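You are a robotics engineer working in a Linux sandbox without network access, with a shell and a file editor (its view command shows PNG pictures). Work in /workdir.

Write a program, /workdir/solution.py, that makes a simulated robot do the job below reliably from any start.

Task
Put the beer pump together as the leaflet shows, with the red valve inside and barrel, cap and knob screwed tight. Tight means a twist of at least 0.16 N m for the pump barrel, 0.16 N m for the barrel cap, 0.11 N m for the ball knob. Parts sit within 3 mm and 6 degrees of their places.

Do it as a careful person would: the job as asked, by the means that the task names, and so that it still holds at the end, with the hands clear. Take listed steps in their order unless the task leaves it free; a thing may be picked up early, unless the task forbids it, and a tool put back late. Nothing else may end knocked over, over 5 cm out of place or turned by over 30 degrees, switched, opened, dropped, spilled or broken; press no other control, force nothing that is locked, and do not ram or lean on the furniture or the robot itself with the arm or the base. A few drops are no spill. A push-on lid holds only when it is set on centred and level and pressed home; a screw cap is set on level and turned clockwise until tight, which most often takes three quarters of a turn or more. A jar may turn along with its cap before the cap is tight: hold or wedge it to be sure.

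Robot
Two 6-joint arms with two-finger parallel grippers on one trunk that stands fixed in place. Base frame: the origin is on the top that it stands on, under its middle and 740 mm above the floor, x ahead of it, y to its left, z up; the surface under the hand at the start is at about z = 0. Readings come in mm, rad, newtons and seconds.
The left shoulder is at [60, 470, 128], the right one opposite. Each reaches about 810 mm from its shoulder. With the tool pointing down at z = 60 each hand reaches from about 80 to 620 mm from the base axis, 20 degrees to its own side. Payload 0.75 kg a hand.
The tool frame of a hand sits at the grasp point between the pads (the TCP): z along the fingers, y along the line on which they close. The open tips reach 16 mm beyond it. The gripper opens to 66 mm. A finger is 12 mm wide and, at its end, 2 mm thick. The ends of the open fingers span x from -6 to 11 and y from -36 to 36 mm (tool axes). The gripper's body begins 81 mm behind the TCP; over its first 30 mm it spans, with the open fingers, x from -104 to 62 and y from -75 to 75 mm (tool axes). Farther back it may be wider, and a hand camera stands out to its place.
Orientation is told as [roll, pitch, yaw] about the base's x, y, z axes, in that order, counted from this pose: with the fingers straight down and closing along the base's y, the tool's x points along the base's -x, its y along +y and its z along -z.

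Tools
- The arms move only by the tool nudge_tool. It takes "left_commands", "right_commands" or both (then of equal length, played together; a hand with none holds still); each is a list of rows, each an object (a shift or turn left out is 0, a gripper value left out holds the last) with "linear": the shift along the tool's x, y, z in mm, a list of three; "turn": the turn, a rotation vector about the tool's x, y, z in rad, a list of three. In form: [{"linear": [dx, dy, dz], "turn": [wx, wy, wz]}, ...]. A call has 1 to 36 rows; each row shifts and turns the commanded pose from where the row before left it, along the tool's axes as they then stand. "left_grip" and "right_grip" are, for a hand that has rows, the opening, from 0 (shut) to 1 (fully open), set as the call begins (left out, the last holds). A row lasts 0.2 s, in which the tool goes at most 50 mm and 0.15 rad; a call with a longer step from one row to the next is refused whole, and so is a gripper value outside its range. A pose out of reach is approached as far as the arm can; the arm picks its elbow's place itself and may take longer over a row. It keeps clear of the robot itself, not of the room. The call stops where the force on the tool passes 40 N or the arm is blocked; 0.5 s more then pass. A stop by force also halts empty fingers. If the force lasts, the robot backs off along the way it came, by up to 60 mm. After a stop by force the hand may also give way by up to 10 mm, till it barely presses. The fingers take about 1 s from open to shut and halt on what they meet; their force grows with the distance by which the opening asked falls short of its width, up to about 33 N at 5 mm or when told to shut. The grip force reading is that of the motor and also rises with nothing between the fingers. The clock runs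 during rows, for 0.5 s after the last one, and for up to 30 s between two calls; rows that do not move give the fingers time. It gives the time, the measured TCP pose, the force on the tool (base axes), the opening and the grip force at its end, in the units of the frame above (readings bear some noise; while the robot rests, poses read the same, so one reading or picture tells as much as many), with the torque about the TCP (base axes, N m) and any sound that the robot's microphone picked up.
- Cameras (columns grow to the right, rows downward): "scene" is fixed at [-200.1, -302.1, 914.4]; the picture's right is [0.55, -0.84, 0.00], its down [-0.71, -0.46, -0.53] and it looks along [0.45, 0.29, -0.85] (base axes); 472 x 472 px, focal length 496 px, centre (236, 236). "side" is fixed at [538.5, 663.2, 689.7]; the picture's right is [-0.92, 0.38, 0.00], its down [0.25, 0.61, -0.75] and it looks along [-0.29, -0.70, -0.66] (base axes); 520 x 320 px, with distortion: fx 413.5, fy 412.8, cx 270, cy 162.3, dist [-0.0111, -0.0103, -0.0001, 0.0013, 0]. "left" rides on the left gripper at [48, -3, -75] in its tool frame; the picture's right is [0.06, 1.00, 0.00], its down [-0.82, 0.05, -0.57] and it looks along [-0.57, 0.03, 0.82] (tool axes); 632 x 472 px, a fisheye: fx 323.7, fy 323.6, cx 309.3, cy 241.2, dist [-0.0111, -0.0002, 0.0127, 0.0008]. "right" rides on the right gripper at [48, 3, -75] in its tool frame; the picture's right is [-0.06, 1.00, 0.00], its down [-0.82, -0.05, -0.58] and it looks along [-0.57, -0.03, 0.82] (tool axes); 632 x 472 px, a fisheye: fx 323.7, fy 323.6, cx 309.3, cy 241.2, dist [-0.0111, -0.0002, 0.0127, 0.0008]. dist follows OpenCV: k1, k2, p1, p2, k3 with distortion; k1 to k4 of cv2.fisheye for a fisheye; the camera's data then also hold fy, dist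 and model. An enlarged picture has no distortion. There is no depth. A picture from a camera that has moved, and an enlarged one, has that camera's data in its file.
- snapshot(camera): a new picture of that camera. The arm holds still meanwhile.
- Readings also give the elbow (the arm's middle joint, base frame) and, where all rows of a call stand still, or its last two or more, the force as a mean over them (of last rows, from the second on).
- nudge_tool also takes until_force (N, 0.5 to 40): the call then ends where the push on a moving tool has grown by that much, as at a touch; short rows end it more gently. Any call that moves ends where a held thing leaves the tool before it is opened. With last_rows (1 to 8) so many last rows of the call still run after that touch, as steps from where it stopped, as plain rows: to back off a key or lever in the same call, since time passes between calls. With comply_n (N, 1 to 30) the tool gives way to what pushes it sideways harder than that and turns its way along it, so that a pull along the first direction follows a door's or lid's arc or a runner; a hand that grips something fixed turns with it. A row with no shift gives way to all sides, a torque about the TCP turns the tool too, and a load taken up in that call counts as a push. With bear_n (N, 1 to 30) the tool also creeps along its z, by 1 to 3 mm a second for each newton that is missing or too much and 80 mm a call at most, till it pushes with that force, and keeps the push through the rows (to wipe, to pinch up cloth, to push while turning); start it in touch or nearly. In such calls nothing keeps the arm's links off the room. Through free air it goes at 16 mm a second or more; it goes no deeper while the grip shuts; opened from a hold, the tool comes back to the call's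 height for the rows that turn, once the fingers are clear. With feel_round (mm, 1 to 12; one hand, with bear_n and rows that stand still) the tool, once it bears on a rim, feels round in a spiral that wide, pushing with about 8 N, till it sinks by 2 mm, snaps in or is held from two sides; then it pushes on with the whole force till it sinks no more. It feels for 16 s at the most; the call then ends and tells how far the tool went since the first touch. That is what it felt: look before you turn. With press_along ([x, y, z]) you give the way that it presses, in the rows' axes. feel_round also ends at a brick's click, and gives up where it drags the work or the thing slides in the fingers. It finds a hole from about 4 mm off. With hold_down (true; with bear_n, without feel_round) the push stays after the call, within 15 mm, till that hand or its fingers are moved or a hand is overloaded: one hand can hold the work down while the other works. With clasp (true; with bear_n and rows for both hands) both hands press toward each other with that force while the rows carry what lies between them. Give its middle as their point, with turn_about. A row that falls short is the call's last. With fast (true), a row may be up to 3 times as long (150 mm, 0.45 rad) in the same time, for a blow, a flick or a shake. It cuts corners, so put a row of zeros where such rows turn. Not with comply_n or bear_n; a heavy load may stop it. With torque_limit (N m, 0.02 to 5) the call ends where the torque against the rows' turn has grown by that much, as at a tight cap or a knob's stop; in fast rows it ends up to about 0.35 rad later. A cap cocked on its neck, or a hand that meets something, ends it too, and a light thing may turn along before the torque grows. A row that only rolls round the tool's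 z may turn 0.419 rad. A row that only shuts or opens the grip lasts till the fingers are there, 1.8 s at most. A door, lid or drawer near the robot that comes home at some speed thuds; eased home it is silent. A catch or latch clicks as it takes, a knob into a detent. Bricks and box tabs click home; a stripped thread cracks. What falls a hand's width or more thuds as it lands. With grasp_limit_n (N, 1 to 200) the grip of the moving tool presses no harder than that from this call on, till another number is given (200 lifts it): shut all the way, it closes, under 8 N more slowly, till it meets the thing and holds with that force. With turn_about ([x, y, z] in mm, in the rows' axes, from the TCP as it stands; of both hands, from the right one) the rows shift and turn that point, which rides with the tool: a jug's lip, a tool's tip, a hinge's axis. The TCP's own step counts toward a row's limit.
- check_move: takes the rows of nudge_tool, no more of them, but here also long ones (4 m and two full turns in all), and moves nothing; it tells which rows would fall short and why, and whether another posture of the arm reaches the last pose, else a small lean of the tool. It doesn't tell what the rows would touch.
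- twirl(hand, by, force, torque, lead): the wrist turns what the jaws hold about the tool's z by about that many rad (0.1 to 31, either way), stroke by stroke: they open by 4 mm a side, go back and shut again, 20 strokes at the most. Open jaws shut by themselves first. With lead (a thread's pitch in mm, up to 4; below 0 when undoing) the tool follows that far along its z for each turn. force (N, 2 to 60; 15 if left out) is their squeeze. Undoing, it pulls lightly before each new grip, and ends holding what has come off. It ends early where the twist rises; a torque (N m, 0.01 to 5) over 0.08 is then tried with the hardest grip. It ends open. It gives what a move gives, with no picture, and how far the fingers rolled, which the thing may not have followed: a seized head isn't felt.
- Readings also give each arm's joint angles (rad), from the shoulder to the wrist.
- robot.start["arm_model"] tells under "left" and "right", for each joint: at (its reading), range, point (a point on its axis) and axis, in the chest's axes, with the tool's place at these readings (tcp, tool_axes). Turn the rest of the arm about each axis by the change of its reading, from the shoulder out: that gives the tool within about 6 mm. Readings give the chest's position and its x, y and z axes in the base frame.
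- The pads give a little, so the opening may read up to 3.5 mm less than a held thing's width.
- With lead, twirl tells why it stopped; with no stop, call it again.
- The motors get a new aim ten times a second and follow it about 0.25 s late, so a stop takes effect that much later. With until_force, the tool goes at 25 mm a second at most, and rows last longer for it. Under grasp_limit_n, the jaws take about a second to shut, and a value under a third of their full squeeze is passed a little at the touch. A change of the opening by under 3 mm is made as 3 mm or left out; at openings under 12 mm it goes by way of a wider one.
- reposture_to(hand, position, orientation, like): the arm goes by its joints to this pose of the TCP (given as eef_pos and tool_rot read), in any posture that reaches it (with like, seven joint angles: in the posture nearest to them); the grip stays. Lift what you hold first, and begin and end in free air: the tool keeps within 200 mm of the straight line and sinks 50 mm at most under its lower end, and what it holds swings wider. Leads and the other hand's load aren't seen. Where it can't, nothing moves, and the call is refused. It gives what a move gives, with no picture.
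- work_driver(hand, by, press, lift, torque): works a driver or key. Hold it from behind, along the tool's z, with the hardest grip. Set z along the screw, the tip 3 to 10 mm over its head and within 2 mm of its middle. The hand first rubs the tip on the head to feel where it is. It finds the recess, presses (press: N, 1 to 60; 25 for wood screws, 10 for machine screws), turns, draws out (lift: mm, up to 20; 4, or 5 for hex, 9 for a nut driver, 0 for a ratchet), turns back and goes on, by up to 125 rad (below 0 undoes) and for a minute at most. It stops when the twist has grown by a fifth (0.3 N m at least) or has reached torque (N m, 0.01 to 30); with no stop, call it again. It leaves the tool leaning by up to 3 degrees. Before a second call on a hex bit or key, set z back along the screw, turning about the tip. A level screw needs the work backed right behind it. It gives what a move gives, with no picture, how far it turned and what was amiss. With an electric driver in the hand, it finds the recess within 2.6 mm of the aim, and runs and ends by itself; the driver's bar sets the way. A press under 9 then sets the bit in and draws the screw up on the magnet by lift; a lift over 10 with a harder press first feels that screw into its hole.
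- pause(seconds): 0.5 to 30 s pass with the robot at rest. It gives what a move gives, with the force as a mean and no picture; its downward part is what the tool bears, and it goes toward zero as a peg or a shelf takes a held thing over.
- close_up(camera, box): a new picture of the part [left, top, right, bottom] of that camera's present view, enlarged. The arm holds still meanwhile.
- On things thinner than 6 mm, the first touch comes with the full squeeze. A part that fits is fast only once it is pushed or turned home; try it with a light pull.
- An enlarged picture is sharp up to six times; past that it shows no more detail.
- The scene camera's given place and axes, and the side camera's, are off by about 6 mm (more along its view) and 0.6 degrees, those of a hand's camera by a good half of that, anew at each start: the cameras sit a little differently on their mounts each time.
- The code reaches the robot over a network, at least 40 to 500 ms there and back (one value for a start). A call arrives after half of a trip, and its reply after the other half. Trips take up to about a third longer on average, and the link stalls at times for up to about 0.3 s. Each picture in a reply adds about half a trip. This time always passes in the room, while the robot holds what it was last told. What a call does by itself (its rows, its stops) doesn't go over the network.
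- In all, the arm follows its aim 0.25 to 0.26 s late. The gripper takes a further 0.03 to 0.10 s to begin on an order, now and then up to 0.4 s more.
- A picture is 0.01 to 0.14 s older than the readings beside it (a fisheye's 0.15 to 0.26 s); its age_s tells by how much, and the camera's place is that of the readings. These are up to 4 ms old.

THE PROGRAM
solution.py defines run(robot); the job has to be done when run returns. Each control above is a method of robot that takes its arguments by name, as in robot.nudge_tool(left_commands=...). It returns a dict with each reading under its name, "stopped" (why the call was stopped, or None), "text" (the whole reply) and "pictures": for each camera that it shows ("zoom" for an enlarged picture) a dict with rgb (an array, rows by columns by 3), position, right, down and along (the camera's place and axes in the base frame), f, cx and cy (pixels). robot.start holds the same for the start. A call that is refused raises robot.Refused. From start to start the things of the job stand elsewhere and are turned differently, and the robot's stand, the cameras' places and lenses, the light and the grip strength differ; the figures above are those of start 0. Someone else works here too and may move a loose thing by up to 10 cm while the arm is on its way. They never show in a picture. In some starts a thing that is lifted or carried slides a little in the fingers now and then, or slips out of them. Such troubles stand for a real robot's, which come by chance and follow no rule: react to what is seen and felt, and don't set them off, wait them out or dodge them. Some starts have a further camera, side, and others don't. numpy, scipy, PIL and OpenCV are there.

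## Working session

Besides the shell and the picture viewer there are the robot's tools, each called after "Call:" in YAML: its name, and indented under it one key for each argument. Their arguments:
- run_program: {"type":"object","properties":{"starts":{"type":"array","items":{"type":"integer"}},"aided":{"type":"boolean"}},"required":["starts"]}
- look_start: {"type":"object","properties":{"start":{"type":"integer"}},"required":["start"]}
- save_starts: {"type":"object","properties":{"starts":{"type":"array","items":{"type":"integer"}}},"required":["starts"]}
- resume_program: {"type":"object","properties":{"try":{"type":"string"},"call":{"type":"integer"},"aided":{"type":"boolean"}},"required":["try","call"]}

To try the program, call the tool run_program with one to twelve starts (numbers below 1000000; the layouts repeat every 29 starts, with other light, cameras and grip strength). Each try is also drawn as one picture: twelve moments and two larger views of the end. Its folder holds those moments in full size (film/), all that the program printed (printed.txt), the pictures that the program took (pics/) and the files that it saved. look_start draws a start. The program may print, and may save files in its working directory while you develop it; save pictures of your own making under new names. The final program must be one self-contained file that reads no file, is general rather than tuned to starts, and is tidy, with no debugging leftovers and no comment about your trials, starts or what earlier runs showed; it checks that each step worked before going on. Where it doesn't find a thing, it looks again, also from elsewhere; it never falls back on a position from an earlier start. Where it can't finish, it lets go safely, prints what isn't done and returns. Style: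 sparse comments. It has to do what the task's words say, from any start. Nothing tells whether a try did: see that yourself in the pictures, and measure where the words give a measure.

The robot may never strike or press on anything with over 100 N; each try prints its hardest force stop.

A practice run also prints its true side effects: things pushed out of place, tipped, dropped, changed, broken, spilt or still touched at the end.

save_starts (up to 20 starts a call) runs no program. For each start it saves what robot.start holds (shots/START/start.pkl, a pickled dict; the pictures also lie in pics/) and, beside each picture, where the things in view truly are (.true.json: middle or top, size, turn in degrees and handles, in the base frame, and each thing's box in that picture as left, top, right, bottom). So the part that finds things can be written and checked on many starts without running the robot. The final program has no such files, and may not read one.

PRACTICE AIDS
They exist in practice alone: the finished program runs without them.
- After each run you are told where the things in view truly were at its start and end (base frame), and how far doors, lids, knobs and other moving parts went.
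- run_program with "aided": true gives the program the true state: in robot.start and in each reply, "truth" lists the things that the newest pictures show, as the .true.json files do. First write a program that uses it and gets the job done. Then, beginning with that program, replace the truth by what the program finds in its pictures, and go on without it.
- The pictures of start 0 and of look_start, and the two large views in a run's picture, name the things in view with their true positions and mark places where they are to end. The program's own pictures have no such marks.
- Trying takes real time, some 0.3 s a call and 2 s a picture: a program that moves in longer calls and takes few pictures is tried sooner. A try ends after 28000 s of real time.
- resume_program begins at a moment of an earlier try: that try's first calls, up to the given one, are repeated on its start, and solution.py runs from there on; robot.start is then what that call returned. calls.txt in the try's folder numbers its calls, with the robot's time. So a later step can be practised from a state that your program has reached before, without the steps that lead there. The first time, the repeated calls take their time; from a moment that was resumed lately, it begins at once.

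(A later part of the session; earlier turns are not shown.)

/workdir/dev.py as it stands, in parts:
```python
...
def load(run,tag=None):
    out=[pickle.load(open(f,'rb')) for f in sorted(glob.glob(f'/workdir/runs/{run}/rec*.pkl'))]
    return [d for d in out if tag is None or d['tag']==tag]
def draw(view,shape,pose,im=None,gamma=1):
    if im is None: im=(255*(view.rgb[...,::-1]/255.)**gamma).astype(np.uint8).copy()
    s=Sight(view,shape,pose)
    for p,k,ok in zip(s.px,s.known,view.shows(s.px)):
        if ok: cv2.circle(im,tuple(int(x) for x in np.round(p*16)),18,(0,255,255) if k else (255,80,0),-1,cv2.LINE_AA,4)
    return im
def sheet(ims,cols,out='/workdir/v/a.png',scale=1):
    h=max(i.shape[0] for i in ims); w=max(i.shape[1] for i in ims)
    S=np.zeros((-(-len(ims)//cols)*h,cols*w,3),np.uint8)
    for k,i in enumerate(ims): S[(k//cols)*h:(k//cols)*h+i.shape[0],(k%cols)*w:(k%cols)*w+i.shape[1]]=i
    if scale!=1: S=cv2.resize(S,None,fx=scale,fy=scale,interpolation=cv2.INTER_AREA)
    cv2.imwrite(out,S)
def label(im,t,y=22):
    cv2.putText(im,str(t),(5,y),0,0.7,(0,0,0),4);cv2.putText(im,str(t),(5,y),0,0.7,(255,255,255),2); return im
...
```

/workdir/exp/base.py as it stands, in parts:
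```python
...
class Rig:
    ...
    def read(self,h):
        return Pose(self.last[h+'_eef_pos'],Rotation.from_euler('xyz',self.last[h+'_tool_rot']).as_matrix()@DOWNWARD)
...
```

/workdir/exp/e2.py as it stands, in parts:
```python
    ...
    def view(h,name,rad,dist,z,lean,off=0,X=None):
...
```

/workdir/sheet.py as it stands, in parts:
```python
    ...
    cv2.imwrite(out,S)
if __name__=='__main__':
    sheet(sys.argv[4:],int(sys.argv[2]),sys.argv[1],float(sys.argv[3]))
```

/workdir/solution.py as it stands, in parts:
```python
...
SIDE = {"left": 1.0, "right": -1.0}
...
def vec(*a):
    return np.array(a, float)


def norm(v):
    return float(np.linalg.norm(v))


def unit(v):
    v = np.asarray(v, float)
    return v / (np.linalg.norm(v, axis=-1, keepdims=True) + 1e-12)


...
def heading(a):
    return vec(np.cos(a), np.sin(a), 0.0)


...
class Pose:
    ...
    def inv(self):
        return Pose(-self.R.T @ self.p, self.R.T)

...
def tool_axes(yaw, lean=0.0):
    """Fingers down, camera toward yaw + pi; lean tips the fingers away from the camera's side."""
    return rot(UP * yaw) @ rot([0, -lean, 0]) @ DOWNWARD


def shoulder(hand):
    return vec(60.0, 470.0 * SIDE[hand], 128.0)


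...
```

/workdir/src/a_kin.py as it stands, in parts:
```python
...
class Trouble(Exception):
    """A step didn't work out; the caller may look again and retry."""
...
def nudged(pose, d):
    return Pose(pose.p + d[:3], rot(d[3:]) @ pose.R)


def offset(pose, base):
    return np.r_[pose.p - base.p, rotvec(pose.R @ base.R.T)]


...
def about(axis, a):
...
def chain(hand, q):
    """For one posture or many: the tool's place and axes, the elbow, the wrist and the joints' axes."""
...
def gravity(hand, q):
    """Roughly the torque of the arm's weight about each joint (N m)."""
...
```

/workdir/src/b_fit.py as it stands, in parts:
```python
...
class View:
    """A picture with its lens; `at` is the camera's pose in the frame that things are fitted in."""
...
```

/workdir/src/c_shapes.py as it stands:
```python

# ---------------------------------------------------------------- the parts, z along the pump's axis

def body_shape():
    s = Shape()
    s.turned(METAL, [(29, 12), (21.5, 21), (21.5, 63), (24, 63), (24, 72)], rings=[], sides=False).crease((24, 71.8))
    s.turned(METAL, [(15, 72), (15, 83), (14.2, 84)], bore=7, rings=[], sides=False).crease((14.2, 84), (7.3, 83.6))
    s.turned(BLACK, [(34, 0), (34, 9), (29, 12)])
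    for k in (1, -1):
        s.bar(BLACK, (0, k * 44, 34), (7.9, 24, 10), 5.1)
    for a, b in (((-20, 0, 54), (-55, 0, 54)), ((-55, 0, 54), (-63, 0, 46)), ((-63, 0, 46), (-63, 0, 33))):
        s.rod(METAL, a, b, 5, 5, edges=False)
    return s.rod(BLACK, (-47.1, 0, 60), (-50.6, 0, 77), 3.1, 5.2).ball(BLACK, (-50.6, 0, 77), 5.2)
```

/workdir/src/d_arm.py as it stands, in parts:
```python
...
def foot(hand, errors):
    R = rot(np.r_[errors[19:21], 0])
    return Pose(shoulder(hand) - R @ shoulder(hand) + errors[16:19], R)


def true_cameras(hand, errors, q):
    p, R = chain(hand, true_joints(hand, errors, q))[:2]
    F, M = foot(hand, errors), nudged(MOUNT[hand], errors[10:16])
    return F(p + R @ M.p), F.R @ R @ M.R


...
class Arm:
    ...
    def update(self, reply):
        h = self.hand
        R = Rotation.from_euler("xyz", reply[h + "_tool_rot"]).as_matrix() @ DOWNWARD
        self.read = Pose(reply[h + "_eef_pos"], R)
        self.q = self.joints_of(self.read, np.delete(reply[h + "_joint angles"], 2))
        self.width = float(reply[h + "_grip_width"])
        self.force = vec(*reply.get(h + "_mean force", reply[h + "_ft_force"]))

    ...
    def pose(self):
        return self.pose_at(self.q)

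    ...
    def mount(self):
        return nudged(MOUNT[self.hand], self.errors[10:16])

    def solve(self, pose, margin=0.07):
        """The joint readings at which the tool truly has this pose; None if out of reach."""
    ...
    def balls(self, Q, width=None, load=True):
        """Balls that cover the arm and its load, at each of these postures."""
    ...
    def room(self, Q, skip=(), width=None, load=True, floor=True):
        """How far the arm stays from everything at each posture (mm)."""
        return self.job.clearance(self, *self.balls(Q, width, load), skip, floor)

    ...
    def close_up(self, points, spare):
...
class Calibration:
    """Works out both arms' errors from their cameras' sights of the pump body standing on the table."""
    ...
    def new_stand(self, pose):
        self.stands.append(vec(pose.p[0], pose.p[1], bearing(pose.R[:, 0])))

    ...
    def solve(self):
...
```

View /workdir/v/a.png

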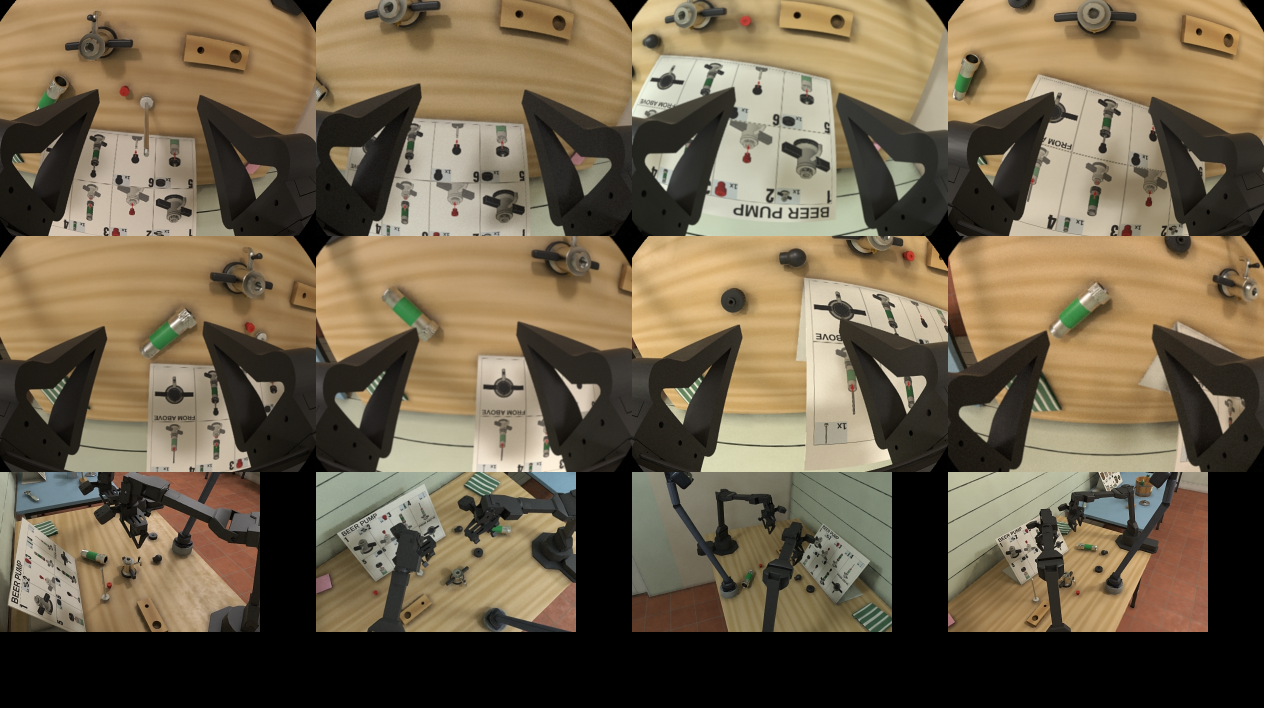

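```bash
cd /workdir && cat > src/e_world.py <<'E'

# ---------------------------------------------------------------- the table and what is on it

def segment_distance(X, a, b):
    t = np.clip((X - a) @ (b - a) / ((b - a) @ (b - a)), 0, 1)
    return np.linalg.norm(X - a - t[..., None] * (b - a), axis=-1)


class World:
    def __init__(self, robot):
        self.robot = robot
        self.rng = np.random.default_rng(1)
        self.arms = [Arm(self, hand) for hand in SIDE]
        self.calibration = Calibration(self.arms)
        self.parts = []
        self.leaflet = None
        self.clutter = np.zeros((0, 4))
        self.ceiling = 0.0
        boom = vec(*robot.start["pictures"]["scene"]["position"])
        self.posts = [(vec(0, 0, 0), vec(0, 0, 45), 47), (vec(0, 0, 60), boom * (0.5, 0.5, 0.7), 30)]

    def call(self, name, **arguments):
        try:
            reply = getattr(self.robot, name)(**arguments)
        except self.robot.Refused as refusal:
            raise Trouble("refused: %s" % refusal)
        if "clock" in reply:
            for arm in self.arms:
                arm.update(reply)
        return reply

    def other(self, arm):
        return self.arms[arm is self.arms[0]]

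    def obstacles(self, skip=()):
        held = [arm.held[0] for arm in self.arms if arm.held]
        return np.concatenate([self.clutter] + [part.placed() for part in self.parts
                                                if part.pose and part not in skip and part not in held])

    def leaflet_distance(self, X):
        if self.leaflet is None:
            return np.full(X.shape[:-1], 1e3)
        x, y, z = np.moveaxis(self.leaflet.inv()(X), -1, 0)
        beyond = np.stack([0.94 * (np.abs(x) - 98) + 0.34 * z, np.abs(y) - 211, z - 266], -1)
        return np.linalg.norm(np.maximum(beyond, 0), axis=-1) + np.minimum(beyond.max(-1), 0)

    def clearance(self, arm, X, radii, skip, floor):
        d = np.minimum(self.leaflet_distance(X) - 6, X[..., 2] - self.ceiling if floor else 1e3)
        other = self.other(arm)
        for a, b, r in self.posts + [(shoulder(a.hand) * (1, 1, 0), shoulder(a.hand), 62) for a in self.arms]:
            d[:, :-3] = np.minimum(d[:, :-3], segment_distance(X[:, :-3], a, b) - r)
        B = self.obstacles(skip)
        if other not in skip:
            Y, r = other.balls(other.q)
            B = np.r_[B, np.c_[Y[0], r + 4]]
        low, high = X.min((0, 1)) - 130, X.max((0, 1)) + 130
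        B = B[np.all((B[:, :3] > low) & (B[:, :3] < high), 1)]
        if len(B):
            flat = X.reshape(-1, 3)
            gaps = np.sqrt(np.maximum((flat ** 2).sum(1)[:, None] - 2 * flat @ B[:, :3].T + (B[:, :3] ** 2).sum(1), 0))
            d = np.minimum(d, (gaps - B[:, 3]).min(1).reshape(d.shape))
        return (d - radii).min(1)

    def lookouts(self, arm, target, near, far, count=500, lean=0.9, want=25.0):
        """Random clear postures from which the arm's camera has the target in free sight."""
        rng, Q = self.rng, []
        for _ in range(count):
            R = tool_axes(rng.uniform(-np.pi, np.pi), rng.uniform(-0.45, lean)) @ about(0, rng.normal(0, 0.2))
            sight = R @ arm.mount.R @ unit(vec(rng.uniform(-0.25, 0.25), rng.uniform(-0.42, -0.22), 1))
            q = arm.solve(Pose(target - sight * rng.uniform(near, far) - R @ arm.mount.p, R), 0.12)
            if q is not None:
                Q.append(q)
        Q = np.array(Q).reshape(-1, 6)
        return Q[arm.room(Q) > want] if len(Q) else Q
E
cat >> src/c_shapes.py <<'E'


class Part:
    """A piece of the pump. Its frame has its origin at the lower end, z pointing up the pump's axis."""

    def __init__(self, name, shape, balls, length, thinnest):
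        self.name, self.shape, self.length, self.thinnest = name, shape, length, thinnest
        self.balls = np.array(balls, float)
        self.pose = None

    def placed(self, pose=None):
        return np.c_[(pose or self.pose)(self.balls[:, :3]), self.balls[:, 3]]


def column(low, high, radius, count):
    return [(0, 0, z, radius) for z in np.linspace(low, high, count)]


def make_parts():
    body = Part("pump body", body_shape(), [(0, 0, 4, 36), (0, 0, 36, 26), (0, 0, 64, 27), (30, 0, 52, 10), (-36, 0, 54, 9),
                                            (-58, 0, 48, 13), (-63, 0, 36, 8), (-50, 0, 73, 11)]
                + [(0, s * y, 34, 13) for y in (31, 45, 58) for s in (1, -1)], 84, 16)
    valve = Part("check valve", None, [(0, 0, 7, 10), (0, 0, 16, 12)], 23, 14)
    barrel = Part("pump barrel", None, column(12, 118, 24, 6), 130, 38)
    plunger = Part("pump plunger", None, [(0, 0, 8, 18)] + column(26, 172, 7, 14), 176, 7)
    cap = Part("barrel cap", None, [(0, 0, 12, 13)] + [(*(13 * heading(a)[:2]), 10, 14) for a in np.arange(6) * np.pi / 3], 23, 23)
    knob = Part("ball knob", None, [(0, 0, 27.5, 18), (0, 0, 8, 13)], 45, 20)
    return body, valve, barrel, plunger, cap, knob
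E
cat > exp/aid.py <<'E'

import pickle, time
def truth_of(reply, T=None):
    T = {} if T is None else T
    for t in reply.get("truth") or []:
        T[t["name"]] = t
    return T
def aid_world(w, T):
    for p in w.parts:
        t = T.get({"pump body": "beer pump body"}.get(p.name, p.name))
        if not t: continue
        c = vec(*t["centre"]); yaw = np.radians(t["yaw"]); tilt = np.radians(t["tilt"])
        if p.name == "pump body":
            R = about(2, yaw + np.pi / 2)
            p.pose = Pose(c * (1, 1, 0) + R @ vec(17, 0, 0), R)
        else:
            R = about(2, yaw) @ about(1, tilt)
            p.pose = Pose(c - R[:, 2] * p.length / 2, R)
    t = T.get("leaflet")
    if t: w.leaflet = Pose(vec(*t["centre"]) * (1, 1, 0), about(2, np.radians(t["yaw"] + 90)))
    t = T.get("drying block")
    if t:
        B = Pose(vec(*t["centre"]) * (1, 1, 0), about(2, np.radians(t["yaw"])))
        w.clutter = np.array([(*B([x, y, 4]), 19) for x in np.linspace(-62, 62, 7) for y in (-15, 15)])
NREC = [0]
def rec(view, tag, **k):
    d = dict(tag=tag, hand=view.arm.hand, q=view.q, width=view.arm.width, errors=view.arm.errors.copy(), **k)
    d["pic"] = dict(rgb=view.rgb, f=view.f, fy=view.scale[1], cx=view.centre[0] + .5, cy=view.centre[1] + .5, model=view.model, dist=view.dist,
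                    position=view.told.p, right=view.told.R[:, 0], down=view.told.R[:, 1], along=view.told.R[:, 2])
    d["at"] = (view.at.p, view.at.R); d["hidden"] = view.hidden
    pickle.dump(d, open("rec%03d.pkl" % NREC[0], "wb")); NREC[0] += 1
def tour(Q, start, n):
    pick = [int(np.argmin(np.abs(Q - start).max(1)))]
    W = vec(3, 2, 2, 1.5, 1.5, 0.6)
    while len(pick) < min(n, len(Q)):
        pick.append(int(np.argmax(np.min([np.linalg.norm((Q - Q[i]) * W, axis=1) for i in pick], 0))))
    out = [pick.pop(0)]
    while pick:
        out.append(min(pick, key=lambda i: np.abs(Q[i] - Q[out[-1]]).max())); pick.remove(out[-1])
    return Q[out]
E
cat > exp/e4.py <<'E'

def run(robot):
    np.set_printoptions(precision=2, suppress=True, linewidth=200)
    w = World(robot); w.parts = body, valve, barrel, plunger, cap, knob = make_parts()
    T = truth_of(robot.start); aid_world(w, T); print(list(T))
    w.calibration.new_stand(body.pose)
    park = lambda a: Pose([150, 300 * SIDE[a.hand], 300], tool_axes(-0.5 * SIDE[a.hand]))
    for a in w.arms: a.go(park(a))
    for a in w.arms:
        w.ceiling = 60
        Q = w.lookouts(a, body.pose.at(50), 170, 330, 1500, want=40)
        print(a.hand, len(Q))
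        for k, q in enumerate(tour(Q, a.q, 10)):
            t0 = time.process_time()
            a.go(q)
            t1 = time.process_time()
            v = a.close_up(body.pose.at(42), 85 + (25 if k < 3 else 0))
            big = k < 4
            F = fit([v], body.shape, body.pose, [20, 20, 20, .1, .1, .1], reach=5 if big else 3, shift=35 if big else 10)
            d = offset(F.pose, body.pose)
            m = w.calibration.add(v, F) if F.share > .5 else 0
            body.pose = w.calibration.body
            print(k, "miss", (a.q - q) * 1e3, "share %.2f" % F.share, d[:3], np.degrees(d[3:]), "max %.1f" % np.max(m), "cpu %.1f %.1f" % (t1 - t0, time.process_time() - t1))
            rec(v, "body")
        a.go(park(a))
        print(a.errors / ERROR_SPREAD, body.pose.p)
    w.ceiling = 0
    for p in (valve, barrel, plunger, cap, knob):
        if p.pose is None: continue
        c = p.pose.at(p.length / 2)
        a = w.arms[0] if c[1] > 0 else w.arms[1]
        Q = w.lookouts(a, c, 110 + p.length * .6, 150 + p.length * .8, 2500, lean=1.5, want=22)
        for q in tour(Q, a.q, 9):
            try: a.go(q)
            except Trouble as e: print(e); continue
            rec(a.close_up(c, p.length / 2 + 18), p.name, pose=(p.pose.p, p.pose.R))
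        a.go(park(a))
E
cat > build.sh <<'E'
#!/bin/bash
cd /workdir; cat src/*.py "$@" > solution.py; python -m py_compile solution.py
E
chmod +x build.sh; ./build.sh exp/aid.py exp/e4.py
sed -i 's/        self.arms = \[Arm(self, hand) for hand in SIDE\]/        self.arms = [Arm(self, hand) for hand in SIDE]/' src/e_world.py; python -c "
import pickle
d=pickle.load(open('shots/0/start.pkl','rb')); print(d.keys())"
```

```text
dict_keys(['stopped', 'text', 'clock', 'left_eef_pos', 'left_tool_rot', 'left_ft_force', 'left_wrist_torque', 'left_grip_width', 'left_gripper_force', 'left_joint angles', 'left_elbow', 'right_eef_pos', 'right_tool_rot', 'right_ft_force', 'right_wrist_torque', 'right_grip_width', 'right_gripper_force', 'right_joint angles', 'right_elbow', 'chest position', 'chest axes', 'pictures', 'arm_model'])
```

Call:
run_program:
  starts: [0]
  aided: true

```text
start 0: the program ran to its end; ended at 391 s after 140 calls; force stops 0; side effects: none; picture: runs/009_start0/film.png
truly, at the start (base frame, mm): check valve middle [416.0, 99.0, 12.0], turned 15.0 degrees; pump plunger middle [447.0, 149.0, 88.0], turned 139.0 degrees; pump barrel middle [433.0, -95.0, 21.0], turned -46.0 degrees; barrel cap middle [92.0, -149.0, 12.0], turned -48.0 degrees; ball knob middle [155.0, 29.0, 17.0], turned -99.0 degrees; beer pump body middle [293.0, 50.0, 42.0], turned -90.0 degrees; drying block middle [315.0, 295.0, 9.0], turned -90.0 degrees; leaflet middle [634.0, 70.0, 133.0], turned -94.0 degrees
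truly, at the end (base frame, mm): check valve middle [416.0, 99.0, 12.0], turned 15.0 degrees; pump plunger middle [447.0, 149.0, 88.0], turned 139.0 degrees; pump barrel middle [433.0, -95.0, 21.0], turned -46.0 degrees; barrel cap middle [92.0, -149.0, 12.0], turned -48.0 degrees; ball knob middle [155.0, 29.0, 17.0], turned -99.0 degrees; drying block middle [315.0, 295.0, 9.0], turned -90.0 degrees; beer pump body middle [293.0, 50.0, 42.0], turned -90.0 degrees
  3.27] [-1.01  0.09 -0.28] max 1.7 cpu 0.1 1.5
2 miss [ -0.13  -3.99   0.76 -12.05   4.05  13.97] share 0.86 [-4.4  -0.02  1.28] [-0.35 -0.22 -0.11] max 1.8 cpu 0.1 1.9
3 miss [ 3.3   1.93 -3.16 -3.75 -2.47  1.08] share 0.82 [ 1.04 -2.85  2.82] [-0.96 -0.21 -0.42] max 3.5 cpu 0.1 1.8
4 miss [-3.99  2.47 -2.26 12.03  1.81 -1.89] share 0.97 [-0.51 -0.53  1.37] [-0.66  0.16 -0.16] max 3.9 cpu 0.1 1.4
5 miss [ 0.66 -3.11 -2.99 11.5   3.38 -8.6 ] share 0.93 [-0.44  0.55 -0.7 ] [-0.09 -0.05  0.09] max 3.8 cpu 0.1 1.5
6 miss [ -2.86 -10.72  16.31  -8.44  -7.09  -8.31] share 0.79 [ 0.32 -1.19  1.56] [ 0.07 -0.05  0.15] max 4.8 cpu 0.1 1.7
7 miss [-0.4   5.65 -9.07 14.47  6.17 -4.63] share 0.79 [-0.09  1.03 -1.69] [-0.12  0.13  0.2 ] max 4.6 cpu 0.1 1.8
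8 miss [-0.42 10.47  1.07 -8.61 -1.53  2.53] share 0.85 [-1.18 -0.02 -0.36] [-0.15  0.44  0.09] max 5.6 cpu 0.0 2.0
9 miss [-0.7  -2.53 -4.5  14.51 -9.84 -3.79] share 0.76 [-1.56 -1.87 -0.28] [-0.01  0.13 -0.32] max 7.2 cpu 0.1 1.5
[-0.06  0.12  0.01  0.08  0.38  0.17  0.1   0.79  1.32  0.96  0.92  1.39 -0.75 -0.79  0.92 -0.16  0.14 -0.17  1.97  0.81 -0.91] [304.02  48.76   0.  ]
right 394
0 miss [-1.48 -0.78 10.54  7.37 -5.75  0.29] share 0.90 [ 12.35  -5.02 -12.84] [-0.62  0.63 -1.77] max 7.2 cpu 0.0 3.4
1 miss [-0.06  7.44 -7.23  3.58  6.59 -2.04] share 0.92 [-2.79  3.27  2.82] [0.68 0.31 0.25] max 7.2 cpu 0.1 2.4
2 miss [  3.72 -11.56  16.29  -7.65  -9.27  -0.76] share 0.99 [ 0.07 -9.54 -0.21] [-1.01 -0.14  0.25] max 7.2 cpu 0.0 2.7
3 miss [  5.09  -7.77   7.12   4.95 -10.43  12.09] share 0.93 [-0.95  1.41 -3.73] [-0.19 -0.29  0.09] max 7.2 cpu 0.0 2.4
4 miss [ -3.25   8.6  -13.96   5.81   3.54  -5.11] share 0.79 [ 1.92 -2.1  -1.28] [-0.37 -0.39  0.33] max 7.2 cpu 0.1 2.2
5 miss [ -0.85 -18.53  26.75   0.82  -8.96   5.62] share 0.92 [-0.79 -0.62 -0.35] [-0.11  0.08  0.19] max 7.2 cpu 0.1 2.5
6 miss [  2.43   0.63  -2.63 -15.79   4.    -7.13] share 0.84 [ 2.56  1.23 -2.66] [-0.32 -1.   -0.18] max 9.5 cpu 0.1 3.7
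7 miss [ -0.25  23.03 -22.95  -5.3    8.85   2.39] share 0.80 [ 0.05 -1.85 -0.54] [-0.39 -0.43 -0.44] max 9.0 cpu 0.0 4.2
8 miss [ -4.16   7.35 -10.1    1.15   8.61   1.51] share 0.85 [2.48 1.57 2.43] [ 0.49 -0.33 -0.01] max 8.5 cpu 0.1 5.1
9 miss [ 1.14 -6.43  7.12  4.94 -0.88  0.83] share 0.83 [ 3.13 -0.52  1.61] [ 0.12 -0.48  0.07] max 11.3 cpu 0.1 5.0
[ 0.51 -0.26 -0.56 -0.07 -0.47 -0.63 -0.09  1.04  1.18  0.77  0.61  0.21 -1.63  1.11 -0.43 -0.09 -0.2  -0.55  0.62 -0.03  2.72] [308.46  51.56   0.  ]
```

```bash
cd /workdir && cat >> dev.py <<'E'
class FakeArm:
    def __init__(s,hand): s.hand=hand; s.errors=np.zeros(len(ERROR_SPREAD))
def mkview(d,arm=None):
    v=View(d['pic'],Pose(*d['at'])); v.hidden=d['hidden']; v.q=d['q']; v.arm=arm; return v
def recal(v,arm):
    p,R=true_cameras(arm.hand,arm.errors,v.q); v.at=Pose(p,R); return v
E
cat > /tmp/t1.py <<'E'
exec(open('/workdir/dev.py').read())
D=load('009_start0','body'); arms={h:FakeArm(h) for h in SIDE}
C=Calibration(arms.values()); B=Pose([310,50,0]); C.new_stand(B); S=body_shape(); ims=[]; out=[]
for d in D:
    v=mkview(d,arms[d['hand']])
    F=fit([v],S,B,[20,20,20,.1,.1,.1],reach=5,shift=35); F=fit([v],S,F.pose,[20,20,20,.1,.1,.1],reach=2)
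    ims.append(label(draw(v,S,F.pose),'%.2f'%F.share))
    s=C.solve; C.solve=lambda:0; C.add(v,F); C.solve=s
    sd=np.sqrt(np.diag(np.linalg.inv(F.info)))
    out.append((d['hand'],v.q,v.at.inv()@F.pose,F.info,v.at))
m=C.solve(); print(m); print(C.body.p)
for a in arms.values(): print(a.errors/ERROR_SPREAD)
for (h,q,seen,info,_) in out:
    p,R=true_cameras(h,arms[h].errors,q); o=offset(Pose(p,R)@seen,C.body); sd=np.sqrt(np.diag(np.linalg.inv(4*info)))
    print(h[0],q,o[:3],np.degrees(o[3:]),'sd',sd[:3],np.degrees(sd[3:]))
sheet(ims,5,scale=.5)
pickle.dump([(h,q,s.p,s.R,i) for h,q,s,i,_ in out],open('/workdir/exp/cal9.pkl','wb'))
E
python /tmp/t1.py; grep -n . runs/009_start0/calls.txt | head -20
```

```text
[ 3.75  2.84  3.04  7.26  4.18  2.18  5.37  3.83  4.82  2.76  7.6   5.34  7.23  3.45  6.97  5.88  9.05  6.35 10.75 11.23]
[308.47  51.56   0.  ]
[-0.46  0.13  0.01  0.08  0.38  0.17  0.09  0.79  1.33  0.96  0.92  1.39 -0.74 -0.77  0.92 -0.16  0.24 -0.03  1.98  0.78 -0.93]
[ 0.5  -0.26 -0.56 -0.06 -0.47 -0.63 -0.09  1.03  1.18  0.77  0.62  0.21 -1.63  1.11 -0.44 -0.09 -0.2  -0.55  0.62 -0.02  2.72]
l [ 1.21 -0.05  1.63 -0.15  1.34  0.97] [ 0.86 -0.59 -0.83] [ 0.01 -0.08  0.12] sd [0.18 0.16 0.32] [0.09 0.09 0.07]
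l [ 0.59 -0.01  1.81  0.57  1.29  0.75] [-0.06  0.14 -0.23] [-0.14  0.19  0.05] sd [0.08 0.22 0.29] [0.12 0.08 0.09]
l [ 0.88 -0.24  2.36  0.49  0.38 -0.36] [-0.2   0.52  0.08] [-0.05 -0.21 -0.11] sd [0.12 0.25 0.16] [0.16 0.1  0.13]
l [ 0.29 -0.1   2.24  1.    1.11 -1.92] [-0.44 -0.54  0.5 ] [-0.46 -0.14 -0.47] sd [0.07 0.28 0.13] [0.16 0.08 0.08]
l [ 1.02  0.05  1.62  0.08  1.09 -2.86] [0.72 0.19 0.48] [ 0.02 -0.01 -0.08] sd [0.05 0.08 0.21] [0.07 0.06 0.03]
l [ 1.34  0.61  0.89 -0.47  1.77 -2.14] [-0.07  0.13  0.07] [ 0.1  -0.02  0.15] sd [0.07 0.1  0.23] [0.09 0.07 0.05]
l [ 0.62  0.69  0.6   0.39  2.02 -1.42] [ 0.58 -0.11  1.37] [0.07 0.03 0.04] sd [0.14 0.14 0.23] [0.08 0.09 0.07]
l [ 1.46  0.9   0.61 -0.55  2.05  1.94] [ 0.01  0.35 -0.77] [0.01 0.12 0.26] sd [0.15 0.11 0.14] [0.09 0.13 0.13]
l [0.84 0.64 0.69 0.32 1.77 2.3 ] [-0.72  0.21  0.17] [-0.05  0.38  0.04] sd [0.09 0.09 0.29] [0.08 0.09 0.05]
l [ 1.82 -0.28  2.53 -1.25  0.84  2.25] [ 0.1  -0.5  -0.41] [-0.01  0.02 -0.11] sd [0.23 0.16 0.09] [0.07 0.14 0.12]
r [ 1.3   0.04  1.52 -0.29  1.28  0.37] [ 0.66  2.02 -1.52] [ 0.27 -0.26  0.08] sd [0.16 0.2  0.32] [0.12 0.07 0.08]
r [0.95 0.14 1.81 0.58 0.73 1.35] [-0.6   0.19 -0.5 ] [ 0.2   0.2  -0.18] sd [0.09 0.13 0.21] [0.1  0.07 0.06]
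r [0.91 0.52 0.82 0.41 1.64 2.4 ] [-1.09 -0.95  1.2 ] [0.   0.33 0.02] sd [0.08 0.11 0.38] [0.1  0.1  0.06]
r [ 1.41  0.67  0.8  -0.32  1.56  2.92] [ 0.7  -0.07  0.05] [ 0.   -0.24 -0.05] sd [0.15 0.08 0.22] [0.08 0.09 0.07]
r [ 1.52 -0.23  2.33 -1.06  0.7   1.46] [ 0.65  0.06 -0.73] [-0.01 -0.53  0.63] sd [0.19 0.23 0.13] [0.11 0.11 0.16]
r [ 1.37  0.81  0.62 -0.49  1.68 -0.93] [-1.09 -0.15  0.49] [-0.03  0.21  0.16] sd [0.07 0.06 0.18] [0.06 0.07 0.04]
r [ 0.69  0.93  0.66  0.82  1.84 -1.93] [ 0.67  1.69 -0.8 ] [ 0.07 -0.39  0.13] sd [0.12 0.12 0.1 ] [0.09 0.13 0.12]
r [ 0.6   0.44  1.5   0.92  1.37 -1.86] [-0.4  -1.14 -0.15] [-0.11  0.02 -0.3 ] sd [0.1  0.22 0.14] [0.14 0.12 0.1 ]
r [ 0.71 -0.14  2.29  1.18  0.62 -1.76] [1.27 1.32 1.55] [ 0.56 -0.21 -0.01] sd [0.08 0.27 0.13] [0.17 0.08 0.1 ]
r [ 1.05  0.25  1.12 -0.07  1.44 -2.72] [ 2.06 -0.6   1.53] [ 0.06 -0.28  0.11] sd [0.05 0.11 0.3 ] [0.08 0.07 0.04]
1:1 2.3 s nudge_tool
2:2 4.7 s nudge_tool
3:3 8.7 s nudge_tool
4:4 8.8 s close_up
5:5 13.3 s nudge_tool
6:6 13.4 s close_up
7:7 18.6 s nudge_tool
8:8 18.7 s close_up
9:9 23.1 s nudge_tool
10:10 23.2 s close_up
11:11 30.1 s nudge_tool
12:12 30.1 s close_up
13:13 33.9 s nudge_tool
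14:14 34.0 s close_up
15:15 39.0 s nudge_tool
16:16 39.1 s close_up
17:17 47.3 s nudge_tool
18:18 47.4 s close_up
19:19 52.3 s nudge_tool
20:20 52.4 s close_up
```

View /workdir/v/a.png

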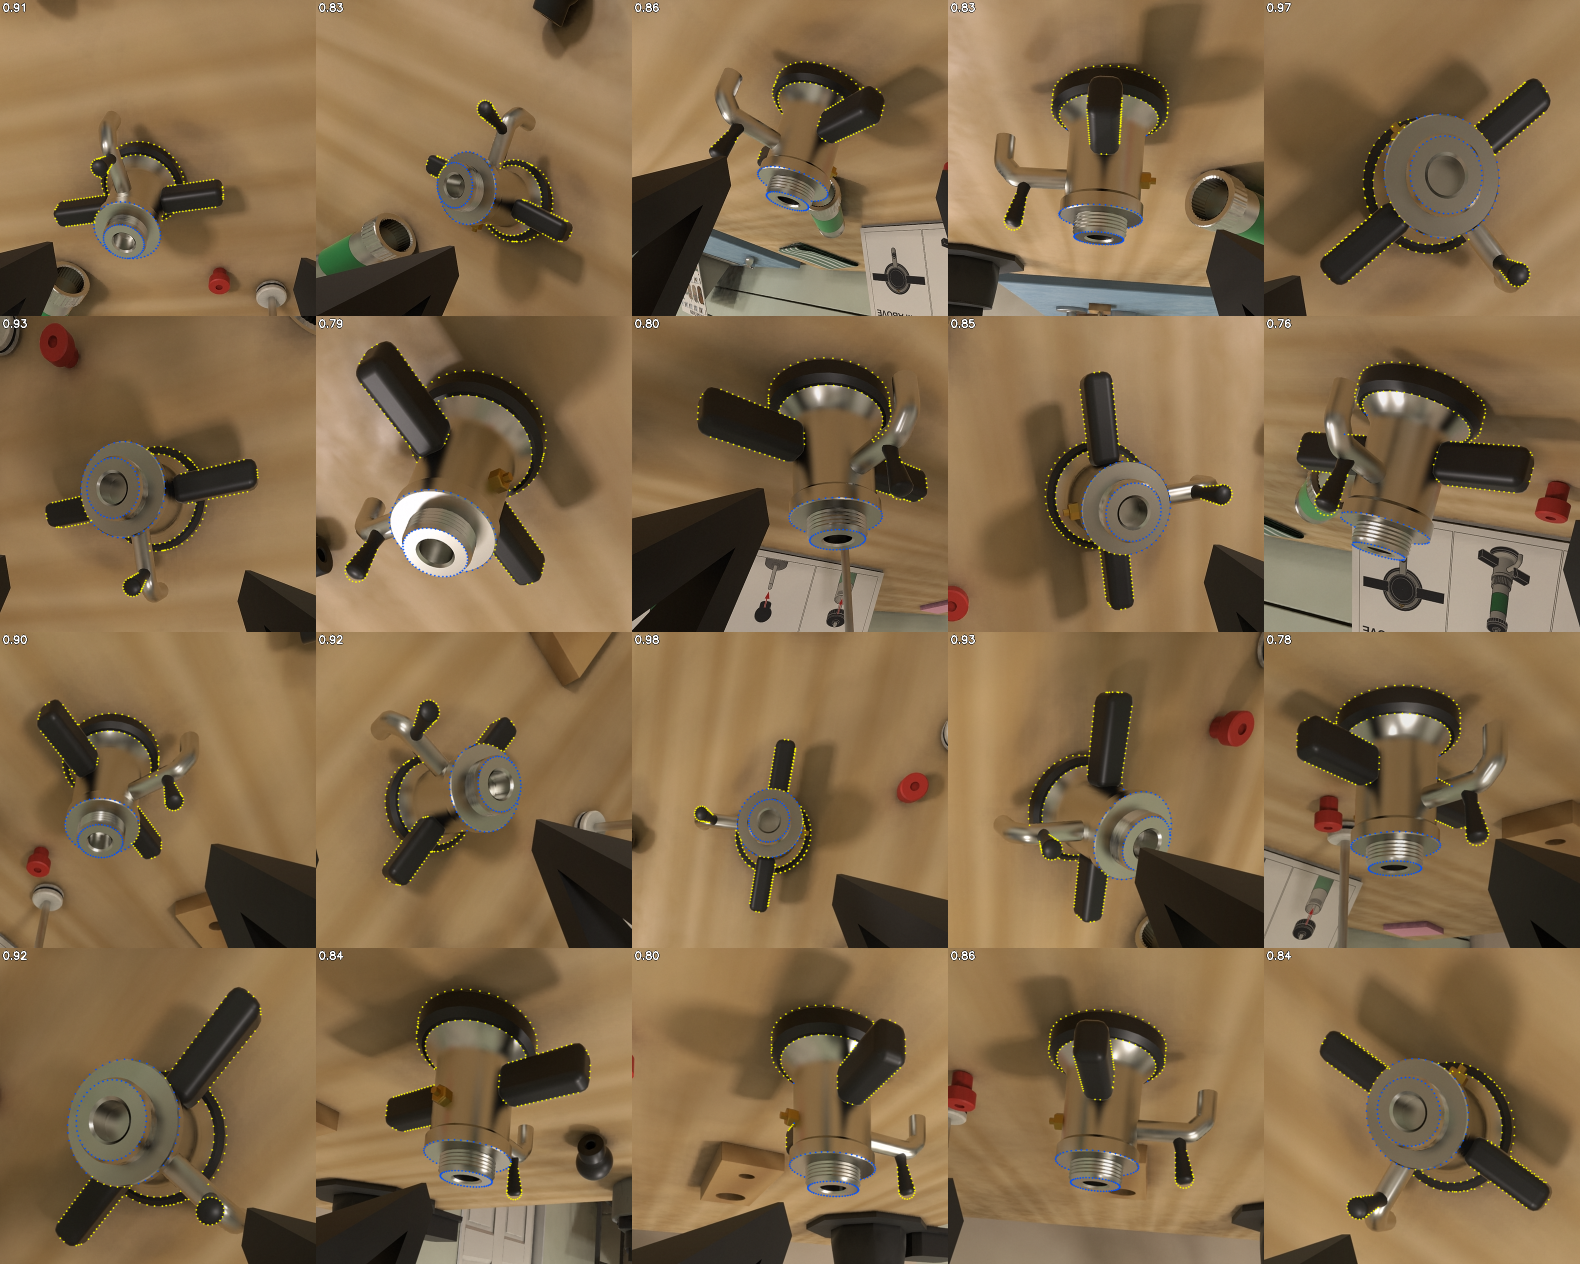

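```bash
cd /workdir && cat > /tmp/t2.py <<'E'
exec(open('/workdir/dev.py').read())
import sys
def loadcal(f):
    D=pickle.load(open(f,'rb')); return D
def solve(D,terms,verbose=False,B0=(310,50,0)):
    hands=sorted({d[0] for d in D})
    names=[];sp=[]
    base=dict(off=[.025,.02,.02,.06,.045,.045],mount=[2.5]*3+[.005]*3,foot=[2.5,2.5,1.5,.002,.002])
    extra=dict(grav=[.003,.003,.03,.03,.03],back=[.005]*6,gain=[.01]*6,sin=[.01]*12,length=[1.5]*3,sg=[.01]*5,foc=[.01],tool=[2,2,.01,.01])
    spec={**base,**{k:extra[k] for k in terms}}
    n=sum(len(v) for v in spec.values())
    def unpack(x):
        o={};i=0
        for k,v in spec.items(): o[k]=x[i:i+len(v)]*np.array(v); i+=len(v)
        return o
    def res(x,raw=False):
        out=[]; Bp=Pose(vec(B0[0],B0[1],0)+np.r_[x[-3:-1]*10,0],about(2,B0[2]+x[-1]*.1))
        for hi,h in enumerate(hands):
            e=unpack(x[hi*n:hi*n+n]); DD=[d for d in D if d[0]==h]
            Q=np.array([d[1] for d in DD]); G=gravity(h,Q); T=Q+e['off']
            if 'grav' in e: T=T+np.r_[0,e['grav']]*G
            if 'sg' in e: T=T+np.r_[0,e['sg']]*np.tanh(G/[1,.3,.3,.05,.05,.02])
            if 'back' in e: T=T+e['back']*np.sign(np.diff(np.r_[[MIDDLE],Q],axis=0))
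            if 'gain' in e: T=T+e['gain']*(Q-MIDDLE)
            if 'sin' in e: T=T+e['sin'][:6]*np.sin(Q)+e['sin'][6:]*np.cos(Q)
            p,R,el,wr,_=chain(h,T)
            if 'length' in e: p=p+unit(el-shoulder(h))*e['length'][0]+unit(wr-el)*e['length'][1]
            F=foot(h,np.r_[np.zeros(16),e['foot']]); M=nudged(MOUNT[h],e['mount'])
            for k,d in enumerate(DD):
                seen=Pose(d[2],d[3])
                if 'foc' in e: seen=Pose(seen.p*[1,1,1+e['foc'][0]],seen.R)
                o=offset(F@Pose(p[k],R[k])@M@seen,Bp)
                S=np.linalg.inv(4*d[4])+np.diag(np.repeat([0.15,0.001],3)**2)
                out.append(o if raw else np.linalg.cholesky(np.linalg.inv(S)).T@o)
        return np.array(out) if raw else np.r_[np.ravel(out),x[:-3],.1*x[-3:]]
    r=least_squares(res,np.zeros(n*len(hands)+3),method='lm'); o=res(r.x,True)
    print(terms,'cost %.0f'%(2*r.cost),'n',6*len(D),'rms',o[:,:3].std(0),np.degrees(o[:,3:].std(0)),r.x[-3:-1]*10)
    if verbose:
        for hi,h in enumerate(hands): print(h,{k:np.round(v*(1 if k=='length' else 1e3),1).tolist() for k,v in unpack(r.x[hi*n:hi*n+n]).items() if k in terms or k=='off'})
    return r
if __name__=='__main__':
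    D=loadcal(sys.argv[1])
    for t in ([],['grav'],['grav','back'],['grav','gain'],['grav','sin'],['grav','length'],['grav','sg'],['sg'],['grav','foc']): solve(D,t,len(t)>0)
E
python /tmp/t2.py exp/cal9.pkl
```

```text
[] cost 1217 n 120 rms [0.85 0.78 0.73] [0.21 0.27 0.24] [-1.42  2.35]
['grav'] cost 1058 n 120 rms [0.76 0.78 0.85] [0.18 0.23 0.2 ] [-1.16  2.54]
left {'off': [-13.5, 2.4, -1.3, 4.9, 17.1, 8.0], 'grav': [0.1, 1.5, 13.9, 9.8, -33.9]}
right {'off': [12.8, -2.9, -22.6, -4.8, -21.0, -29.8], 'grav': [-0.3, 3.9, 9.7, 2.0, -60.8]}
['grav', 'back'] cost 693 n 120 rms [0.44 0.74 0.82] [0.17 0.18 0.19] [-1.05  3.04]
left {'off': [-13.5, 3.0, 3.9, 4.8, 16.9, 6.7], 'grav': [0.1, 0.4, 6.1, 10.2, -0.2], 'back': [0.1, -0.4, -1.5, -1.9, -0.5, -2.2]}
right {'off': [13.0, 2.2, 0.7, -4.2, -21.0, -28.7], 'grav': [-0.3, -2.1, 3.0, 15.4, 22.3], 'back': [1.0, -0.6, 0.4, -1.3, -0.4, -5.4]}
['grav', 'gain'] cost 867 n 120 rms [0.71 0.68 0.8 ] [0.14 0.21 0.16] [-0.77  3.36]
left {'off': [-15.2, -17.4, 13.1, 5.1, 17.3, 7.2], 'grav': [2.2, -1.1, 7.8, 8.4, -32.3], 'gain': [2.8, -13.7, -1.7, -3.2, -2.3, -1.1]}
right {'off': [13.3, 3.9, -37.1, -5.1, -19.6, -31.3], 'grav': [0.1, 5.6, -16.5, 4.3, -11.2], 'gain': [-2.2, -3.7, -1.0, -17.8, -0.7, -0.6]}
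['grav', 'sin'] cost 708 n 120 rms [0.61 0.64 0.74] [0.16 0.23 0.19] [-0.69  2.61]
left {'off': [-24.1, -16.2, 8.9, 4.0, 14.1, 7.7], 'grav': [0.3, -1.0, 1.5, 9.7, -38.7], 'sin': [11.3, 6.5, 0.2, -4.5, 5.5, -2.0, 1.5, 15.1, -2.9, 0.9, 0.9, 0.5]}
right {'off': [11.3, -2.7, -44.6, -14.7, -20.4, -29.9], 'grav': [-0.9, 9.6, -12.8, 3.2, 2.3], 'sin': [0.7, 7.5, -7.2, -16.5, 0.2, -2.5, 0.6, 7.3, -0.9, 11.1, 0.2, 2.2]}
['grav', 'length'] cost 1006 n 120 rms [0.72 0.77 0.78] [0.16 0.21 0.21] [-1.66  1.77]
left {'off': [-12.9, 7.5, -3.4, 4.9, 17.0, 8.0], 'grav': [-0.5, 1.2, 12.3, 8.8, -28.8], 'length': [0.2, -1.6, 0.0]}
right {'off': [12.4, 7.4, -21.4, -5.2, -21.8, -29.5], 'grav': [-1.0, 2.7, 11.1, 3.3, -55.8], 'length': [0.0, -3.1, 0.0]}
['grav', 'sg'] cost 900 n 120 rms [0.66 0.62 0.82] [0.2  0.21 0.22] [-0.68  2.98]
left {'off': [-14.5, 3.5, -0.9, 5.0, 17.9, 7.3], 'grav': [-0.0, 1.1, 16.5, 5.9, -19.7], 'sg': [0.9, -0.2, -1.0, 1.1, -0.6]}
right {'off': [11.9, -2.3, 4.9, -4.1, -20.8, -31.4], 'grav': [-0.3, -3.0, -1.3, 34.6, 3.3], 'sg': [-0.6, 1.2, 3.2, -4.7, -3.6]}
['sg'] cost 1091 n 120 rms [0.73 0.81 0.76] [0.2  0.24 0.21] [-1.15  2.43]
left {'off': [-13.2, -0.4, 2.7, 4.7, 19.1, 9.8], 'sg': [-0.1, 0.7, 1.3, 1.2, -1.1]}
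right {'off': [12.3, -6.0, -3.6, -4.8, -19.9, -32.1], 'sg': [-1.5, -0.9, 2.6, -0.2, -2.5]}
['grav', 'foc'] cost 1051 n 120 rms [0.75 0.75 0.87] [0.18 0.24 0.2 ] [-1.13  2.64]
left {'off': [-13.8, 1.6, -0.8, 4.8, 17.4, 7.9], 'grav': [0.1, 1.4, 13.2, 9.6, -32.6], 'foc': [-5.5]}
right {'off': [12.7, -2.5, -22.7, -4.9, -20.6, -30.0], 'grav': [-0.3, 3.8, 9.6, 2.0, -60.0], 'foc': [-3.4]}
```

```bash
cd /workdir && cat > exp/e5.py <<'E'

def run(robot):
    np.set_printoptions(precision=1, suppress=True, linewidth=200)
    w = World(robot); w.parts = body, valve, barrel, plunger, cap, knob = make_parts()
    T = truth_of(robot.start); aid_world(w, T)
    park = lambda a: Pose([150, 300 * SIDE[a.hand], 300], tool_axes(-0.5 * SIDE[a.hand]))
    for a in w.arms: a.go(park(a))
    out = []
    for a in w.arms:
        w.ceiling = 60
        Q = w.lookouts(a, body.pose.at(50), 170, 330, 1500, want=40)
        for k, q in enumerate(tour(Q, a.q, 14)):
            q0 = a.q.copy(); a.slack[:] = 0
            a.go(q); qs = [a.q.copy()]
            for i in range(3):
                w.call("pause", seconds=0.5); qs.append(a.q.copy())
            out.append((a.hand, q0, q, a.aim_q.copy(), qs))
            print(k, "miss", (qs[0] - q) * 1e3, "then", *[(y - x) * 1e3 for x, y in zip(qs, qs[1:])])
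            rec(a.close_up(body.pose.at(42), 95), "body")
        a.go(park(a))
    pickle.dump(out, open("settle.pkl", "wb"))
E
./build.sh exp/aid.py exp/e5.py
cat > /tmp/t3.py <<'E'
exec(open('/workdir/dev.py').read())
ims=[]
for n in ('check valve','barrel cap','ball knob'):
    D=load('009_start0',n); ims+=[d['pic']['rgb'][...,::-1] for d in D][:6]
for n in ('pump barrel','pump plunger'):
    D=load('009_start0',n); ims+=[d['pic']['rgb'][...,::-1] for d in D][:6]
sheet(ims,6,scale=.45)
E
python /tmp/t3.py
```

```text
(no output)
```

Call:
run_program:
  starts: [0]
  aided: true

```text
start 0: the program ran to its end; ended at 197 s after 144 calls; force stops 0; side effects: none; picture: runs/010_start0/film.png
truly, at the start (base frame, mm): check valve middle [416.0, 99.0, 12.0], turned 15.0 degrees; pump plunger middle [447.0, 149.0, 88.0], turned 139.0 degrees; pump barrel middle [433.0, -95.0, 21.0], turned -46.0 degrees; barrel cap middle [92.0, -149.0, 12.0], turned -48.0 degrees; ball knob middle [155.0, 29.0, 17.0], turned -99.0 degrees; beer pump body middle [293.0, 50.0, 42.0], turned -90.0 degrees; drying block middle [315.0, 295.0, 9.0], turned -90.0 degrees; leaflet middle [634.0, 70.0, 133.0], turned -94.0 degrees
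truly, at the end (base frame, mm): check valve middle [416.0, 99.0, 12.0], turned 15.0 degrees; pump plunger middle [447.0, 149.0, 88.0], turned 139.0 degrees; pump barrel middle [433.0, -95.0, 21.0], turned -46.0 degrees; barrel cap middle [92.0, -149.0, 12.0], turned -48.0 degrees; ball knob middle [155.0, 29.0, 17.0], turned -99.0 degrees; drying block middle [315.0, 295.0, 9.0], turned -90.0 degrees; beer pump body middle [293.0, 50.0, 42.0], turned -90.0 degrees
then [ 0.5 -0.1 -0.9  0.5  1.7  0.2] [ 0.2  0.2 -0.7  0.1  0.4 -0.2] [-0.2  1.1 -1.8  0.6  1.8  0.6]
11 miss [-1.2 -2.3 -1.9 22.8 -1.6 -8.8] then [ 3.9 -0.4  3.3 -6.3 -0.   2.3] [ 0.4  0.2 -0.4  1.1  1.1 -0.6] [ 0.1 -0.1  0.5 -0.3 -0.   0.6]
12 miss [-2.5 -9.5 18.4 -5.7 -7.1 -0.4] then [ 0.2 -0.1 -0.3  4.4 -0.8  0.5] [-0.1  0.4 -0.8  0.   0.4 -0. ] [0. 0. 0. 0. 0. 0.]
13 miss [  1.9 -10.4   5.9  14.4  -5.8   8.8] then [ 0.3 -2.1  4.6 -2.1 -3.1  0.7] [-0.1  1.7 -2.8  0.2  2.2 -1.3] [ 0.4 -0.3  1.7 -0.9 -1.1 -0.1]
0 miss [-1.9 -1.7  5.5  9.6  1.5 -2.8] then [ 0.5  3.4 -5.8 -3.   1.  -0.9] [ 2.1 -0.4  0.4 -4.7 -1.6  1. ] [ 0.1  0.3 -0.4 -0.   0.1  0.1]
1 miss [-0.6 -4.1  7.  -3.6 -0.5 -1.8] then [ 0.2  5.3 -8.5  1.9  6.7 -3.7] [ 0.   0.3 -1.2  0.   0.9  0.2] [-0.4  0.6 -1.4  0.1  0.8 -0.2]
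2 miss [ 0.9 -3.3  1.2  8.7  1.4 -2.5] then [ 0.1 -1.4  1.8 -0.  -2.  -3.4] [ 0.2  0.6 -1.1 -0.   0.5 -0. ] [ 0.   0.9 -2.  -0.1  1.  -0.4]
3 miss [-2.7 11.5 -6.7 -4.5  6.1 -3.4] then [ 0.1 -0.1  0.4  1.  -0.1 -0.1] [ 0.  -0.6  0.5 -0.   0.   0. ] [-0.2 -1.6  2.5  0.7 -2.7 -0.8]
4 miss [ -1.2 -10.1  10.8  -9.3  -2.8  -4.2] then [-0.1  2.4 -5.2  0.7  2.3  0.2] [-0.1  0.7 -1.3  0.1  0.5  0.4] [-0.3 -0.9  1.7  0.1 -1.3 -0.7]
5 miss [ 2.5  7.4  4.6 -1.5 -2.8 -4.6] then [ 0.   0.3 -1.6  0.   1.3  0.1] [ 0.2 -0.2 -0.3 -0.   0.5  0.2] [ 0.  -0.8  0.5 -0.1 -0.5 -2.1]
6 miss [-0.1  4.9  1.3 12.8 -4.4 -1.6] then [-0.3 -1.2  2.3  0.1 -2.2 -1.4] [ 0.7  0.5 -0.7 -2.1  1.5  1.6] [ 0.2 -0.5  0.4 -0.   0.1  0.1]
7 miss [ -0.9   3.3  -3.3 -13.4   6.2   2. ] then [ 0.6  0.3  2.4  6.9 -3.3 -3.7] [-0.7  0.9 -2.  -5.4  2.5  4.2] [ 0.6 -0.6  1.5  1.2 -1.6 -0.4]
8 miss [ -2.6   2.1   1.6  13.1   5.2 -12.8] then [-0.5  0.1 -2.3 -0.5 -1.   0.3] [ 1.6 -0.3 -1.2 -6.2  0.1  6.4] [-0.5  0.1 -0.8  2.4  1.4 -3.8]
9 miss [ 0.3  1.1  2.7  1.8  4.5 -1.9] then [-0.5  0.3 -0.9  1.9  0.7  0.2] [-0.3  0.5 -1.  -0.2  0.6  0.1] [-0.1  0.3 -0.8 -0.3  0.4  0.3]
10 miss [-0.6  0.9 -2.3 -4.   3.7 -3.5] then [-0.3 -0.  -0.4 -0.7 -0.1 -0.2] [-0.2  0.4 -0.6  0.   0.3 -0. ] [-0.   1.  -2.1  0.   1.   0.4]
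11 miss [ 2.2  9.4 -4.7  4.   5.6 -3. ] then [ 0.5 -3.6  7.8 -5.6 -8.5  0.7] [-0.3 -2.1  3.1  1.  -2.9 -0.6] [ 0.2 -0.2  0.  -0.1  0.2  0.2]
12 miss [ 1.  -6.6  6.1 12.2 -1.3  1.2] then [-0.4 -0.4  2.3  0.1 -1.8 -1. ] [-0.3  0.9 -0.3 -0.1 -0.1  3.7] [-0.2  1.1 -1.5  0.2  1.  -0.4]
13 miss [-1.8  0.9 -3.2 12.5 -5.5 -7.6] then [-0.2 -1.5  2.6 -1.1 -1.4  0.7] [-0.5 -0.8  0.4  0.5 -0.1 -0.9] [ 0.5  0.   0.4 -0.7  1.2  1.2]
```

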